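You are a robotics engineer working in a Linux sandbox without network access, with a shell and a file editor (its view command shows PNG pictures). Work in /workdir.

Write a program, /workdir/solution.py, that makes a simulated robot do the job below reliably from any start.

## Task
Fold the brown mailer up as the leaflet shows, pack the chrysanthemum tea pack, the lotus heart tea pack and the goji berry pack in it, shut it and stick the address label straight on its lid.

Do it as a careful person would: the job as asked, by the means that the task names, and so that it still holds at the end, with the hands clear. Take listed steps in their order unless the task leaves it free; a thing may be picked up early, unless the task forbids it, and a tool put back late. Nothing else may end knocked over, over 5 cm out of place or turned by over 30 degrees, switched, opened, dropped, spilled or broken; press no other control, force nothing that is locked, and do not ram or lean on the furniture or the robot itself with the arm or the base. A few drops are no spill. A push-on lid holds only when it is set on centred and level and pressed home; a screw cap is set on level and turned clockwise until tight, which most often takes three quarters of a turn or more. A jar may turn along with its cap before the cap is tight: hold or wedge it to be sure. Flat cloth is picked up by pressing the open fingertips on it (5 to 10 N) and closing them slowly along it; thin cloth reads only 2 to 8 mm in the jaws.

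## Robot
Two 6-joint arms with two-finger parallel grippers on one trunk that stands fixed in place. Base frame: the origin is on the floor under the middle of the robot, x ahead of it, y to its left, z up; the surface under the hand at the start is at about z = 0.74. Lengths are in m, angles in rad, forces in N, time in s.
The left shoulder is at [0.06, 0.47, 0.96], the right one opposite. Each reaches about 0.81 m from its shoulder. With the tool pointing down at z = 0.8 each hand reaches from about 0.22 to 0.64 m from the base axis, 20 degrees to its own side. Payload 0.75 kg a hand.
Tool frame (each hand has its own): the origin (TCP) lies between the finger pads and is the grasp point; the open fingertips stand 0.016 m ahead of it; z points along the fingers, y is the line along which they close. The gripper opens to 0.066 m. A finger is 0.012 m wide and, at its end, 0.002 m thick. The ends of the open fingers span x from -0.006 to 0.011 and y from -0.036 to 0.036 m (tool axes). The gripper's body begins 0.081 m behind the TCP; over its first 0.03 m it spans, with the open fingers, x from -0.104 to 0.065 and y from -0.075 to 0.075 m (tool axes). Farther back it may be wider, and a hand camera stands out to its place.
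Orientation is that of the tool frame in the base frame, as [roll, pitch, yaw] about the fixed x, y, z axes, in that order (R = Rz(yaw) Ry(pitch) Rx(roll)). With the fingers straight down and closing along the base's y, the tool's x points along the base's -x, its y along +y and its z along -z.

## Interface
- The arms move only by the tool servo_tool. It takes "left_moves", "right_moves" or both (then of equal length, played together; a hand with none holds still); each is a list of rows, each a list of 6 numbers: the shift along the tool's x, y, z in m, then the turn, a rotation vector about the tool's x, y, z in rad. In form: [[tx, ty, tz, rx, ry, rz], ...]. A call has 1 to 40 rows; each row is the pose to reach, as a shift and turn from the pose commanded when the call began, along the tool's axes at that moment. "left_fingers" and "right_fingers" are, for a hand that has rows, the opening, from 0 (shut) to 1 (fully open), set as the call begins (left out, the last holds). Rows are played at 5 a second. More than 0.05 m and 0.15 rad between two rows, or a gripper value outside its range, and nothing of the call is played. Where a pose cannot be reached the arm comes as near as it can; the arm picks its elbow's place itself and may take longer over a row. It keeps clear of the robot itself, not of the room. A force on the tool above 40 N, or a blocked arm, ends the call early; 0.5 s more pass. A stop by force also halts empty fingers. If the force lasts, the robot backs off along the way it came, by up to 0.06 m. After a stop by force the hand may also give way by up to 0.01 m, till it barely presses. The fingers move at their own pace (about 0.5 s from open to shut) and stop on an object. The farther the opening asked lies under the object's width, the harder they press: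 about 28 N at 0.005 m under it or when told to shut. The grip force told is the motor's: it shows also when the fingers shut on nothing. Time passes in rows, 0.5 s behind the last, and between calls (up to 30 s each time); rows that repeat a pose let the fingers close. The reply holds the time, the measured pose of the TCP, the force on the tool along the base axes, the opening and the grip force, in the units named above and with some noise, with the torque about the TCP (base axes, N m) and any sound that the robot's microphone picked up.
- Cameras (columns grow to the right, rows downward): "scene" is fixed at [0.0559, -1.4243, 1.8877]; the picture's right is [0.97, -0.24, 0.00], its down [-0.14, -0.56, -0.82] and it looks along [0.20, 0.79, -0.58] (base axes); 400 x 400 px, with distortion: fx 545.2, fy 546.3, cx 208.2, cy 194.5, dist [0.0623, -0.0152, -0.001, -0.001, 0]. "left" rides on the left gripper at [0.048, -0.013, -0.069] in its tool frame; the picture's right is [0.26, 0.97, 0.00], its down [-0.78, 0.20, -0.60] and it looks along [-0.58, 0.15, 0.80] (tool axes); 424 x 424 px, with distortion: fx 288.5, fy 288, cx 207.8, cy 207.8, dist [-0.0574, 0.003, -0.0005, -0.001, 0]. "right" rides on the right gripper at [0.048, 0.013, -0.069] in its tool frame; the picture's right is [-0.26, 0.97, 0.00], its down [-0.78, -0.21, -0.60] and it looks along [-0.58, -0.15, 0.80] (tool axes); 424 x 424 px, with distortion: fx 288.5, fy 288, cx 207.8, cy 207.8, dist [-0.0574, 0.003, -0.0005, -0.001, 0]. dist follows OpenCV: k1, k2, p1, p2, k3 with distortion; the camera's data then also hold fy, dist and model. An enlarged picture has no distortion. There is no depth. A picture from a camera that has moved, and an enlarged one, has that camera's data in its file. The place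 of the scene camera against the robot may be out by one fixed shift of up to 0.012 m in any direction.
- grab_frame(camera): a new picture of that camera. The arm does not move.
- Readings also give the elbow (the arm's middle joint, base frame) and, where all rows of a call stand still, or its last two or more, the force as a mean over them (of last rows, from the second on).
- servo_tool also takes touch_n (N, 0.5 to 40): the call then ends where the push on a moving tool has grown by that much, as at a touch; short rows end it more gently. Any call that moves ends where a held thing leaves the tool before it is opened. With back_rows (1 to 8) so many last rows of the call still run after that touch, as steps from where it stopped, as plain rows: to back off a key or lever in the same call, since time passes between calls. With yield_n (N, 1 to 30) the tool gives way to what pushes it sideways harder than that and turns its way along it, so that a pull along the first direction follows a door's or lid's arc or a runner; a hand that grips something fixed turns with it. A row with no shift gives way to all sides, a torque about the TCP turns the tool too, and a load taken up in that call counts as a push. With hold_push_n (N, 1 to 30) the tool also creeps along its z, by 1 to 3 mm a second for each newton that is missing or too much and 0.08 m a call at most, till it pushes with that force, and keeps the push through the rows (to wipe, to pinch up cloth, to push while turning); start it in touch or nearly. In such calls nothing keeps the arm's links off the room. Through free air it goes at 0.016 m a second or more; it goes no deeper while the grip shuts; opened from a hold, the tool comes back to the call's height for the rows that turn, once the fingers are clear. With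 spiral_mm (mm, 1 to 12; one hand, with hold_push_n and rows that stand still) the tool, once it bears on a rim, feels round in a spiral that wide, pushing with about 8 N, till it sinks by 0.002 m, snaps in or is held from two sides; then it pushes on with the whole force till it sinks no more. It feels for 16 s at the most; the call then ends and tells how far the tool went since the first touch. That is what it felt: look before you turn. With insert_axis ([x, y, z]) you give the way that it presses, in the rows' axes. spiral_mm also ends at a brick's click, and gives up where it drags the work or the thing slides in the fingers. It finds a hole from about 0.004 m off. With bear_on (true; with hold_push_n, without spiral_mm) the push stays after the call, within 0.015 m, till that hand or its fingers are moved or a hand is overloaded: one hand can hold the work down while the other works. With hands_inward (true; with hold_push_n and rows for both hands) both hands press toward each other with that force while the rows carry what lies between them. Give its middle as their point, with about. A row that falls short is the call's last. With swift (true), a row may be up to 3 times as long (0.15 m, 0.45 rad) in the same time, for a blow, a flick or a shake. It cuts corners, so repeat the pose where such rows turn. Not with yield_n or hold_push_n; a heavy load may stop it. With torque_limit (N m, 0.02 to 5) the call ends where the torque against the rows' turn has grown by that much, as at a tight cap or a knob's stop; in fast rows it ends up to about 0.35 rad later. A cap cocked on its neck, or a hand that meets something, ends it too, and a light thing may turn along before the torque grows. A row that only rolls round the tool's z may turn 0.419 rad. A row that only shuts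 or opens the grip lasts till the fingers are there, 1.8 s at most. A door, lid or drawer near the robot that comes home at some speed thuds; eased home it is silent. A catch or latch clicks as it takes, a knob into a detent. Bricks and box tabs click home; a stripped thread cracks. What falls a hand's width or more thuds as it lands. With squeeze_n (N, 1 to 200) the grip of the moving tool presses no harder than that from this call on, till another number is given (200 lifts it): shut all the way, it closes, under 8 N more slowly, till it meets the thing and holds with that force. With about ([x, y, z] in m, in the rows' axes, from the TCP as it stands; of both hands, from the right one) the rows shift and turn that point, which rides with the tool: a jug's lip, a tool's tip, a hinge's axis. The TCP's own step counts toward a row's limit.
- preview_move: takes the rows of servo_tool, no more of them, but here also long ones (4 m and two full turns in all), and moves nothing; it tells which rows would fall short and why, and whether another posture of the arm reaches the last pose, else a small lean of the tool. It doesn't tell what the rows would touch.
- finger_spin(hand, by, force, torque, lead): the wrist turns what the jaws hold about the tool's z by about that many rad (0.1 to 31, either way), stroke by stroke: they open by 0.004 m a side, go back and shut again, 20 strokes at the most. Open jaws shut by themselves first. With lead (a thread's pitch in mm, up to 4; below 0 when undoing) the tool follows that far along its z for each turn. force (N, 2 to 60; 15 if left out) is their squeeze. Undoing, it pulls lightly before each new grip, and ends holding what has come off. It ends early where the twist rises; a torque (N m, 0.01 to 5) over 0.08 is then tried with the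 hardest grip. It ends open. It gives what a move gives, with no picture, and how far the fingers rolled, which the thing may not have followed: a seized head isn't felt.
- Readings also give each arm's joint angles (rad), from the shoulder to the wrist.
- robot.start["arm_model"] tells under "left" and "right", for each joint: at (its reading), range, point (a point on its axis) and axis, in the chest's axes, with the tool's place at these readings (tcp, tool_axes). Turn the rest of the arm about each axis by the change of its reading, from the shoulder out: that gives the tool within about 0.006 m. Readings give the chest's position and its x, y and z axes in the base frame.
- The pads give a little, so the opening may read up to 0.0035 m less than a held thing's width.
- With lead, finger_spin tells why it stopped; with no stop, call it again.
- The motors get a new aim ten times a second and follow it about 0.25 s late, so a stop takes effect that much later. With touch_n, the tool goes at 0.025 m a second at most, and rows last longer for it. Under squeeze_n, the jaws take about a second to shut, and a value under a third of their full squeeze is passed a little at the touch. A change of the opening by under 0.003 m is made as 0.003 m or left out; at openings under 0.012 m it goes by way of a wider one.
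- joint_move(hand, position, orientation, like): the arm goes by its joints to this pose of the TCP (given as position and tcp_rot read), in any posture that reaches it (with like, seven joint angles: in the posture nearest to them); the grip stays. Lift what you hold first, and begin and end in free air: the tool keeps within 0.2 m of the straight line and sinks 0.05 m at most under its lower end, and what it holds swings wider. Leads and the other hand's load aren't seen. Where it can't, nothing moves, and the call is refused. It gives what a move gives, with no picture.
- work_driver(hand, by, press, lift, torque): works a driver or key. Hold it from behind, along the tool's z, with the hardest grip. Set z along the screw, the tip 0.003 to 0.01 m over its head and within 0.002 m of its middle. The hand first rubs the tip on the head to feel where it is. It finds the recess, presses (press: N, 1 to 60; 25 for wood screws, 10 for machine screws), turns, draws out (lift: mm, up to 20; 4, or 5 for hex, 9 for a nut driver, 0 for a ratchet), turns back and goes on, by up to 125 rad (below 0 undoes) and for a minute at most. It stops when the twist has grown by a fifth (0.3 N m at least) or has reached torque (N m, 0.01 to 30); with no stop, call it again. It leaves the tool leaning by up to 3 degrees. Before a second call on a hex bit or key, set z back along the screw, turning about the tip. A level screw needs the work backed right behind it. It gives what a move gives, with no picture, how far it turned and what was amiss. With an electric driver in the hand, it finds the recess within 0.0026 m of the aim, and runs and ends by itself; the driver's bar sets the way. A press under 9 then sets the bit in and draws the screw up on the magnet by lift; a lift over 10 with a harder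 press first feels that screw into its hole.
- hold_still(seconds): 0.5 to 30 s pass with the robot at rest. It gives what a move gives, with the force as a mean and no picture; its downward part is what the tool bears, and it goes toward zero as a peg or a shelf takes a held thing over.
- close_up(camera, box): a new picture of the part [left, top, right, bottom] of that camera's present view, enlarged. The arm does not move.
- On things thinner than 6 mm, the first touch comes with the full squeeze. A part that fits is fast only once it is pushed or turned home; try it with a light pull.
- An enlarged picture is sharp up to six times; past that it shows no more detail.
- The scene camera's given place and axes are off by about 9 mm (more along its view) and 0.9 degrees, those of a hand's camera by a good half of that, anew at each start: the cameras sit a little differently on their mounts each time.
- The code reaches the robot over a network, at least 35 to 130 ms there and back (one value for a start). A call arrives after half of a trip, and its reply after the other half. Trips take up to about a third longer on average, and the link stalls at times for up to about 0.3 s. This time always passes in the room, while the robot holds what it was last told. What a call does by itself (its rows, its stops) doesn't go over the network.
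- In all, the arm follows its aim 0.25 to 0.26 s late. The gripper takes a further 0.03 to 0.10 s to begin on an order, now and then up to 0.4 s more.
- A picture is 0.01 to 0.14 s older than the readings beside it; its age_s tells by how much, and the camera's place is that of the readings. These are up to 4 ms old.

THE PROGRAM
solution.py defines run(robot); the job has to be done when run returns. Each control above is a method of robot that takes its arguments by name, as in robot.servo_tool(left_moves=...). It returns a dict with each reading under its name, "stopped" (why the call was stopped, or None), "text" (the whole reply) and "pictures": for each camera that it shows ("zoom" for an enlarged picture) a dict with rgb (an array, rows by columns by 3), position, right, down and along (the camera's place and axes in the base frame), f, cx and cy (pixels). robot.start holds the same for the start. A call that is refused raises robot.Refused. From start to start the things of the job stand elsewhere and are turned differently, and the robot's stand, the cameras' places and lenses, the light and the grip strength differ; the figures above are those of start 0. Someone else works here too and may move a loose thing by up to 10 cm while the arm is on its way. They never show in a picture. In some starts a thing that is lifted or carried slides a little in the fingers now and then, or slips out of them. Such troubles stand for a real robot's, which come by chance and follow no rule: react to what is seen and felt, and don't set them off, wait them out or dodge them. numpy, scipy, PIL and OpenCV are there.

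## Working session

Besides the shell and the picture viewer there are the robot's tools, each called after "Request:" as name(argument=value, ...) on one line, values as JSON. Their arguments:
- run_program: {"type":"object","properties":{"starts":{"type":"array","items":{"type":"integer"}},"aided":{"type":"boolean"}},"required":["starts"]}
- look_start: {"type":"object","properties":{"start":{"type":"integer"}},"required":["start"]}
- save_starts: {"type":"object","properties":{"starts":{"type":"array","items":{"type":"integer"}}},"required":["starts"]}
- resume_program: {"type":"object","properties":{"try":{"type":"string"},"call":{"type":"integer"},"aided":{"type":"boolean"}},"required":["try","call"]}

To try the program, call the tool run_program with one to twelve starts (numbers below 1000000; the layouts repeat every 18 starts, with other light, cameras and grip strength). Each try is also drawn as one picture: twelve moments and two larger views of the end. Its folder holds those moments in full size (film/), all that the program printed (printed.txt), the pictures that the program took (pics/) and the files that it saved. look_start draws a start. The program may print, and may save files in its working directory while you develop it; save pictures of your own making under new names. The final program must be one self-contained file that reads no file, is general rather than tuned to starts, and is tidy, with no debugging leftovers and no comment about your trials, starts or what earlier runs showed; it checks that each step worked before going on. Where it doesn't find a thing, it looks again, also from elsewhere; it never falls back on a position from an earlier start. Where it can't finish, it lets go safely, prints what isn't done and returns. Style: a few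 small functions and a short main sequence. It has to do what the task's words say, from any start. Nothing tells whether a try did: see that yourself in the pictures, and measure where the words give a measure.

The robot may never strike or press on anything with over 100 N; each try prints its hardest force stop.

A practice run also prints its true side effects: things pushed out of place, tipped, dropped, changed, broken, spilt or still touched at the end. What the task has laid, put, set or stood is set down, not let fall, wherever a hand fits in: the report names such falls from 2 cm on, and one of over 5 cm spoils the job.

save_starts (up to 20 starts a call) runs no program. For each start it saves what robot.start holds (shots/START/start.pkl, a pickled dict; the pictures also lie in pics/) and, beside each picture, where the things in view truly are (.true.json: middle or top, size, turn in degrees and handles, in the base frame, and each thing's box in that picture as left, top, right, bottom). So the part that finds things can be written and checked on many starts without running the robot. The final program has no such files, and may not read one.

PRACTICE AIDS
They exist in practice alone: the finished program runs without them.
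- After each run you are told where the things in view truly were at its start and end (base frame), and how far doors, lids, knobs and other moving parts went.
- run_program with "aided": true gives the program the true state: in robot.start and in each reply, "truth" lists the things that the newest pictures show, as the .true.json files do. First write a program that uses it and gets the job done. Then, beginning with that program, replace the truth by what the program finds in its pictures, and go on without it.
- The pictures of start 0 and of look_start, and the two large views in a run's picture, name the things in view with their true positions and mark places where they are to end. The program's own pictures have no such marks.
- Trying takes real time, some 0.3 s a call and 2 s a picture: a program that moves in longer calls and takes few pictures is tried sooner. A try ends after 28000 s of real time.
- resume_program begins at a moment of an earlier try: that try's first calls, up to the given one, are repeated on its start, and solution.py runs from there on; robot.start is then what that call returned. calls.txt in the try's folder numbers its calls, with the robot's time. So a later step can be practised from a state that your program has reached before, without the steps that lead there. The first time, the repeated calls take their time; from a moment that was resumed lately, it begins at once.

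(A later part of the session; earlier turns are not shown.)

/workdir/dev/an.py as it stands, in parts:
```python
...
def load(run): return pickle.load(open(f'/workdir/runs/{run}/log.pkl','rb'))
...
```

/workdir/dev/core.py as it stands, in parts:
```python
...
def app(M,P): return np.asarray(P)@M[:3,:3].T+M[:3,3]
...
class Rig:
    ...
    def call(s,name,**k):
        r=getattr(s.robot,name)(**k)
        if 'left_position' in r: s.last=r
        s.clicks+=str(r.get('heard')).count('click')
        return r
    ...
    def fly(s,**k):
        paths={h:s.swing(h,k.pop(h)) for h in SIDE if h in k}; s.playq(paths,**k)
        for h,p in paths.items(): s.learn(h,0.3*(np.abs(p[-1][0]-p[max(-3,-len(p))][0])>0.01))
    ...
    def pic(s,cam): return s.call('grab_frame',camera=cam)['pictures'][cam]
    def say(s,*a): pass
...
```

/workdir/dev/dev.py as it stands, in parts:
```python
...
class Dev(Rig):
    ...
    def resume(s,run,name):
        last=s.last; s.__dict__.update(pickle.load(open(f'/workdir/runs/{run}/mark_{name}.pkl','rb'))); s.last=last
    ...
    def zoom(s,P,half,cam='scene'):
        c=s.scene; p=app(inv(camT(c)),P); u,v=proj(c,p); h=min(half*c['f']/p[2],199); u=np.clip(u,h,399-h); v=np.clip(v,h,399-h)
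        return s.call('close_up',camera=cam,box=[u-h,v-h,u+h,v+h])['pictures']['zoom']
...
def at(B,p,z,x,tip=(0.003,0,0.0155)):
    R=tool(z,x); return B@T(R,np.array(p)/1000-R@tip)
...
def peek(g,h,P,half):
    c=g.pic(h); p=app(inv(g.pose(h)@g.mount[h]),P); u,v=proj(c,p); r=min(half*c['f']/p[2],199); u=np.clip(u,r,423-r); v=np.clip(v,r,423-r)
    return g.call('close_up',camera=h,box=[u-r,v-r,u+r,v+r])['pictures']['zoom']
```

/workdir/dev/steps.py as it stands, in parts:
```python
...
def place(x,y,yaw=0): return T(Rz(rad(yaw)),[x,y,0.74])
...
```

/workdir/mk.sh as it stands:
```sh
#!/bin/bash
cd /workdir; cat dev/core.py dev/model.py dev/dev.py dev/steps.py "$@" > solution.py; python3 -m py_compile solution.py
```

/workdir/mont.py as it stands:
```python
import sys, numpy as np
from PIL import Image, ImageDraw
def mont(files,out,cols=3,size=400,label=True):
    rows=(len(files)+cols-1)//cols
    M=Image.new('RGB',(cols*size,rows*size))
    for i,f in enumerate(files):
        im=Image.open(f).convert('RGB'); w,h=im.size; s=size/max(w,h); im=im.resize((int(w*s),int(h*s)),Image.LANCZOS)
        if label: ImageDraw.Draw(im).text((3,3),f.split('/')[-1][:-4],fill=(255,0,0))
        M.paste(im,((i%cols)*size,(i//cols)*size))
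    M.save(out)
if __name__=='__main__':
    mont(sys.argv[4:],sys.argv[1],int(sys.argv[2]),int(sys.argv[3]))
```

```bash
cd /workdir; ls runs/060_start3/pics | tail -5; python3 mont.py pics/a.png 3 424 $(ls runs/060_start3/pics/*.png | tail -4) runs/055_start3/pics/54[4-6]_zoom.png; python3 - <<'E'
import json,glob
for n in range(18):
    o={}
    for f in glob.glob(f'shots/{n}/pics/*.true.json'):
        for t in json.load(open(f))['things']:
            if t['name'] in('address label','label feeder','brown mailer'): o[t['name']]=(t['centre'][:2],t['yaw'],t['size'])
    print(n,[ (k[-6:],v[0],v[1]) for k,v in sorted(o.items())], o.get('label feeder',[0,0,0])[2])
E
```

```text
671_left.png
672_right.json
672_right.png
673_zoom.json
673_zoom.png
0 [(' label', [0.323, -0.41], -99.0), ('mailer', [0.306, -0.049], -76.0)] 0
1 [(' label', [0.42, -0.42], -81.0), ('mailer', [0.359, 0.017], -120.0)] 0
2 [(' label', [0.331, -0.409], -109.0), ('mailer', [0.311, -0.026], -106.0)] 0
3 [(' label', [0.382, -0.39], -79.0), ('mailer', [0.328, -0.001], -94.0)] 0
4 [(' label', [0.311, -0.344], -86.0), ('mailer', [0.327, 0.01], -65.0)] 0
5 [(' label', [0.308, -0.415], -121.0), ('mailer', [0.277, -0.013], -90.0)] 0
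6 [(' label', [0.339, -0.233], -108.0), ('mailer', [0.312, 0.101], -96.0)] 0
7 [(' label', [0.371, -0.346], -102.0), ('mailer', [0.302, 0.036], -68.0)] 0
8 [(' label', [0.387, -0.363], -96.0), ('mailer', [0.319, 0.044], -71.0)] 0
9 [(' label', [0.327, -0.232], -67.0), ('mailer', [0.331, 0.136], -119.0)] 0
10 [('mailer', [0.288, 0.102], -101.0)] 0
11 [(' label', [0.374, -0.466], -107.0), ('mailer', [0.354, -0.093], -63.0)] 0
12 [(' label', [0.339, -0.479], -81.0), ('mailer', [0.289, 0.011], -76.0)] 0
13 [(' label', [0.309, -0.412], -70.0), ('mailer', [0.325, -0.067], -100.0)] 0
14 [(' label', [0.322, -0.411], -72.0), ('mailer', [0.298, -0.014], -102.0)] 0
15 [(' label', [0.347, -0.357], -56.0), ('mailer', [0.275, 0.037], -66.0)] 0
16 [(' label', [0.403, -0.399], -58.0), ('mailer', [0.361, -0.053], -77.0)] 0
17 [(' label', [0.414, -0.374], -94.0), ('mailer', [0.364, 0.033], -97.0)] 0
```

View /workdir/pics/a.png

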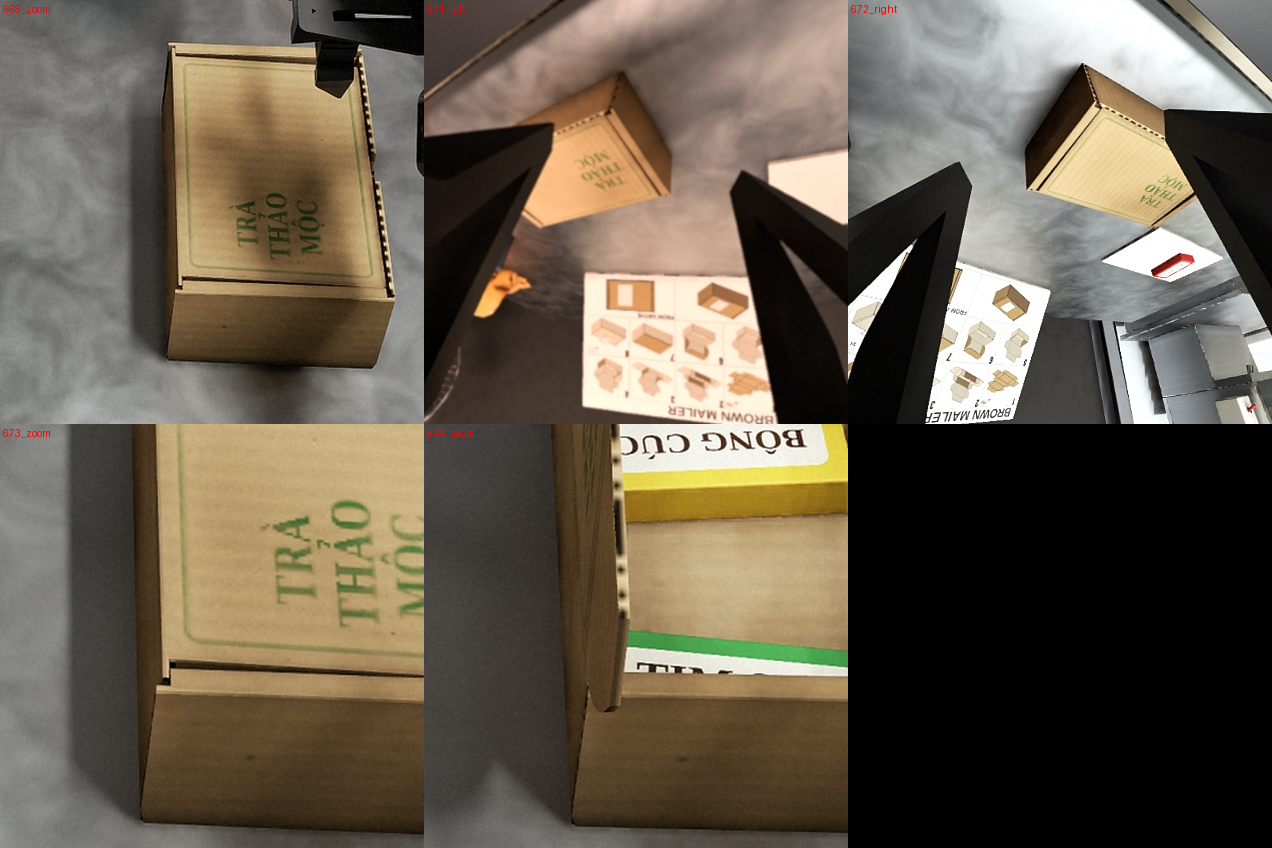

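```bash
cd /workdir; cat > dev/e.py <<'E'
def main(g):
    g.resume('060_start3','shut'); del g.ang
    g.call('close_up',camera='left',box=[160,262,260,362]); g.call('close_up',camera='left',box=[240,262,340,362])
    L=g.fix@place(.382,-.39,-79+90); g.zoom(app(L,[0,0,.075]),0.07)
    for p,z,x in (([-40,0,150],[0.2,0,-1],[0,-1,0]),([-30,70,110],[0.3,-1,-0.5],[0,0,1]),([-30,60,60],[0.3,-1,-0.15],[0,0,1])):
        try: g.fly(right=[at(L,[-30,90,200],[0.2,-0.3,-1],[0,-1,0]),at(L,p,z,x)]); g.call('hold_still',seconds=0.5); g.pic('right'); peek(g,'right',app(L,[-.01,0,.075]),0.05); g.say([t for t in g.truth if 'label' in t['name']])
        except Unreachable as e: g.say(e)
E
./mk.sh dev/e.py
```

```text
(no output)
```

Request:
resume_program(try="060_start3", call=606, aided=true)

```text
start 3: the program ran to its end; ended at 808 s after 15 calls; force stops 1, the hardest at 40 N; side effects: none; picture: runs/061_start3/film.png
truly, at the start (base frame, m): brown mailer middle [0.328, -0.001, 0.741], turned -94.0 degrees; chrysanthemum tea pack middle [0.521, 0.203, 0.756], turned -4.0 degrees; brown mailer inside top [0.332, -0.001, 0.743], turned -94.0 degrees; lotus heart tea pack middle [0.532, 0.29, 0.756], turned -11.0 degrees; goji berry pack middle [0.543, 0.378, 0.756], turned -5.0 degrees; address label middle [0.382, -0.39, 0.815], turned -79.0 degrees; brown mailer left inner wall middle [0.34, 0.201, 0.742], turned to -0.0 degrees (shut 90.0, open 0.0); brown mailer left wall top middle [0.338, 0.165, 0.742], turned to -0.0 degrees (shut 90.0, open 0.0); brown mailer left outer wall middle [0.336, 0.13, 0.741], turned to 0.0 degrees (shut 90.0, open 0.0); brown mailer right front ear middle [0.23, -0.117, 0.741], turned to -0.0 degrees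 (shut 90.0, open 0.0); brown mailer right outer wall middle [0.32, -0.132, 0.741], turned to 0.0 degrees (shut 90.0, open 0.0); brown mailer front wall middle [0.237, 0.005, 0.741], turned to 0.0 degrees (shut 90.0, open 0.0); brown mailer right wall top middle [0.318, -0.168, 0.741], turned to -0.0 degrees (shut 90.0, open 0.0); brown mailer left back ear middle [0.425, 0.114, 0.741], turned to 0.0 degrees (shut 90.0, open 0.0); brown mailer left front ear middle [0.245, 0.125, 0.741], turned to -0.0 degrees (shut 90.0, open 0.0); brown mailer right inner wall middle [0.316, -0.203, 0.741], turned to -0.0 degrees (shut 90.0, open 0.0)
truly, at the end (base frame, m): brown mailer middle [0.325, -0.036, 0.741], turned -90.0 degrees; chrysanthemum tea pack middle [0.333, -0.09, 0.751], turned 3.0 degrees; brown mailer inside top [0.329, -0.036, 0.743], turned -90.0 degrees; lotus heart tea pack middle [0.329, 0.02, 0.751], turned 176.0 degrees; goji berry pack middle [0.538, 0.314, 0.756], turned 3.0 degrees; address label middle [0.382, -0.39, 0.815], turned -79.0 degrees; label feeder middle [0.422, -0.383, 0.777], turned -79.0 degrees; brown mailer right wall top middle [0.326, -0.131, 0.806], turned to 93.6 degrees (shut 90.0, open 0.0); brown mailer right outer wall middle [0.326, -0.135, 0.774], turned to 89.6 degrees (shut 90.0, open 0.0); brown mailer left wall top middle [0.325, 0.059, 0.806], turned to 92.1 degrees (shut 90.0, open 0.0); brown mailer right back ear middle [0.358, -0.131, 0.772], turned to 89.5 degrees (shut 90.0, open 0.0); brown mailer right inner wall middle [0.326, -0.128, 0.774], turned to 85.8 degrees (shut 90.0, open 0.0); brown mailer right front ear middle [0.292, -0.132, 0.773], turned to 89.5 degrees (shut 90.0, open 0.0); brown mailer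 right lid wing middle [0.326, -0.124, 0.78], turned to 89.1 degrees (shut 90.0, open 0.0); brown mailer left lid wing middle [0.325, 0.051, 0.78], turned to 89.1 degrees (shut 90.0, open 0.0); brown mailer left outer wall middle [0.325, 0.062, 0.774], turned to 89.6 degrees (shut 90.0, open 0.0)
truly, parts that move: brown mailer left inner wall turns from 90 (shut) to 0 (open) degrees: -0 at the start, -0 to 87.2 on the way, 87.2 at the end; brown mailer left wall top turns from 90 (shut) to 0 (open) degrees: -0 at the start, -0 to 92.3 on the way, 92.1 at the end; brown mailer left outer wall turns from 90 (shut) to 0 (open) degrees: 0 at the start, 0 to 89.6 on the way, 89.6 at the end; brown mailer right front ear turns from 90 (shut) to 0 (open) degrees: -0 at the start, -0 to 90 on the way, 89.5 at the end; brown mailer right outer wall turns from 90 (shut) to 0 (open) degrees: 0 at the start, 0 to 90.4 on the way, 89.6 at the end; brown mailer front wall turns from 90 (shut) to 0 (open) degrees: 0 at the start, 0 to 89.7 on the way, 89.2 at the end; brown mailer right wall top turns from 90 (shut) to 0 (open) degrees: -0 at the start, -0 to 93.6 on the way, 93.6 at the end; brown mailer left back ear turns from 90 (shut) to 0 (open) degrees: 0 at the start, 0 to 0 on the way, 0 at the end
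```

```bash
cd /workdir; d=$(ls -d runs/* | tail -1); cut -c1-500 $d/log.txt | tail -4; python3 mont.py pics/a.png 3 480 $(ls $d/pics/*.png | grep -v /000_ | tail -9)
```

```text
    if 'left the tool' not in r['stopped']: raise Stopped(r['stopped'])
                                            ^^^^^^^^^^^^^^^^^^^^^^^^^^^
<run_path>.Stopped: stopped in row 18 (right hand): the force on the tool passed its limit at 40 N (the readings are from after the stop); the commanded pose is now the measured one
```

View /workdir/pics/a.png

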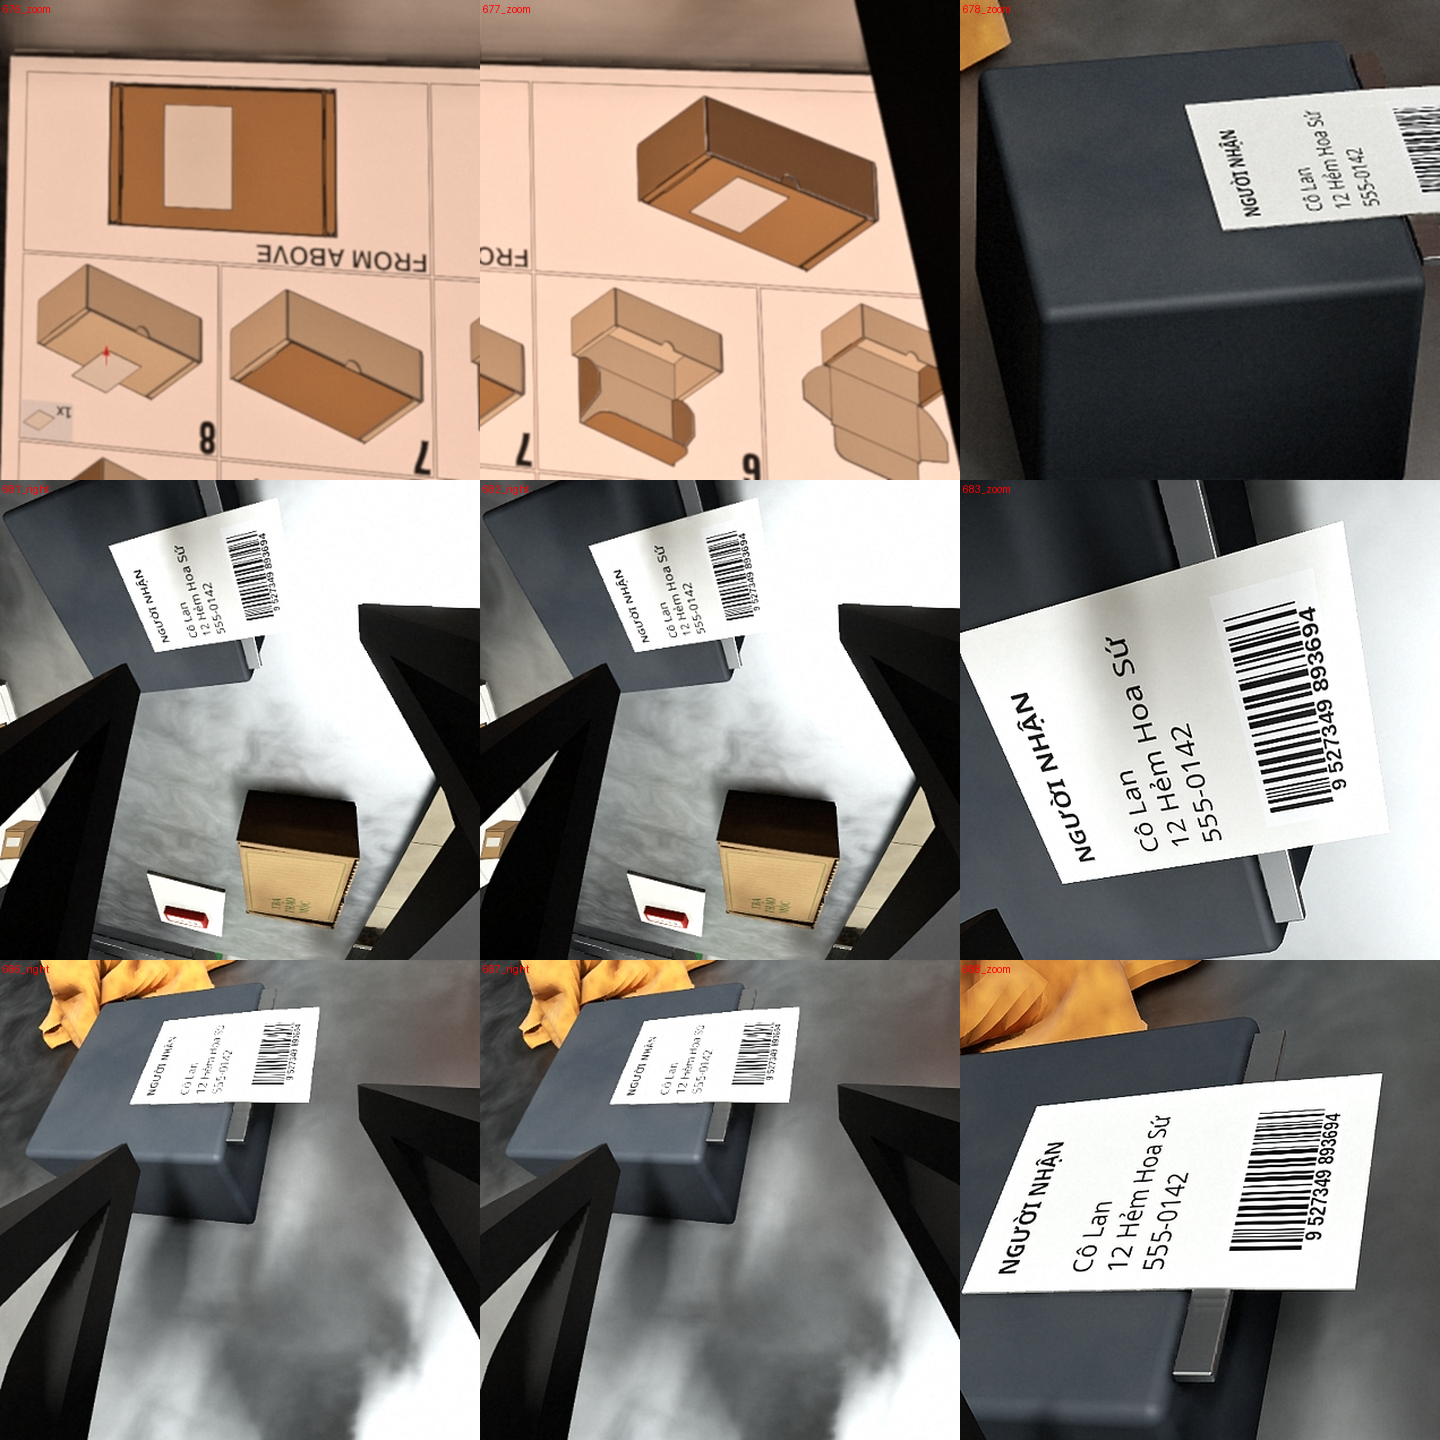

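```bash
cd /workdir; ls; wc -l dev/*.py; cat mk.sh last.sh f.sh
```

```text
__pycache__
dev
f.sh
geo.py
last.sh
mk.sh
mont.py
pics
runs
shots
solution.py
start0
     5 dev/an.py
    13 dev/an1.py
    21 dev/an10.py
    29 dev/an11.py
    11 dev/an12.py
    15 dev/an13.py
     9 dev/an14.py
    10 dev/an15.py
    15 dev/an2.py
    12 dev/an3.py
    12 dev/an4.py
    45 dev/an5.py
    33 dev/an6.py
     8 dev/an7.py
    39 dev/an8.py
    18 dev/an9.py
   238 dev/core.py
    85 dev/dev.py
     7 dev/e.py
    17 dev/e1.py
    25 dev/e10.py
    11 dev/e2.py
    23 dev/e3.py
    24 dev/e4.py
    21 dev/e5.py
    11 dev/e6.py
    23 dev/e7.py
    19 dev/e8.py
    31 dev/e9.py
    32 dev/fr.py
    17 dev/fr2.py
    13 dev/kin0.py
    12 dev/lay.py
     8 dev/lg.py
   107 dev/lib.py
    10 dev/lq.py
    22 dev/model.py
    12 dev/p1.py
   102 dev/plan.py
    31 dev/sel.py
   185 dev/steps.py
    61 dev/steps_v1.py
    13 dev/tmp_steps.py
    16 dev/trial.py
    78 dev/vis0.py
    79 dev/viz.py
  1628 total
#!/bin/bash
cd /workdir; cat dev/core.py dev/model.py dev/dev.py dev/steps.py "$@" > solution.py; python3 -m py_compile solution.py
#!/bin/bash
# last.sh [ncols size count pattern]: log + montage of the last run
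cd /workdir; d=$(ls -d runs/* | tail -1); echo $d; grep -v "^view\|^bear\|^sink\|^     \|^  File" $d/log.txt | cut -c1-230
f=$(ls $d/pics/*.png | grep -v "/000_" | grep "${4:-.}" | tail -n ${3:-12}); [ -n "$f" ] && python3 mont.py pics/a.png ${1:-3} ${2:-400} $f
sed 's/bear[LR]=[89][09] //g;s/fear[LR]=[89][09] //g;s/inner[LR]=8[5-9] //g;s/outer[LR]=[89][09] //g;s/top[LR]=9. *//g' | cut -c1-170
```

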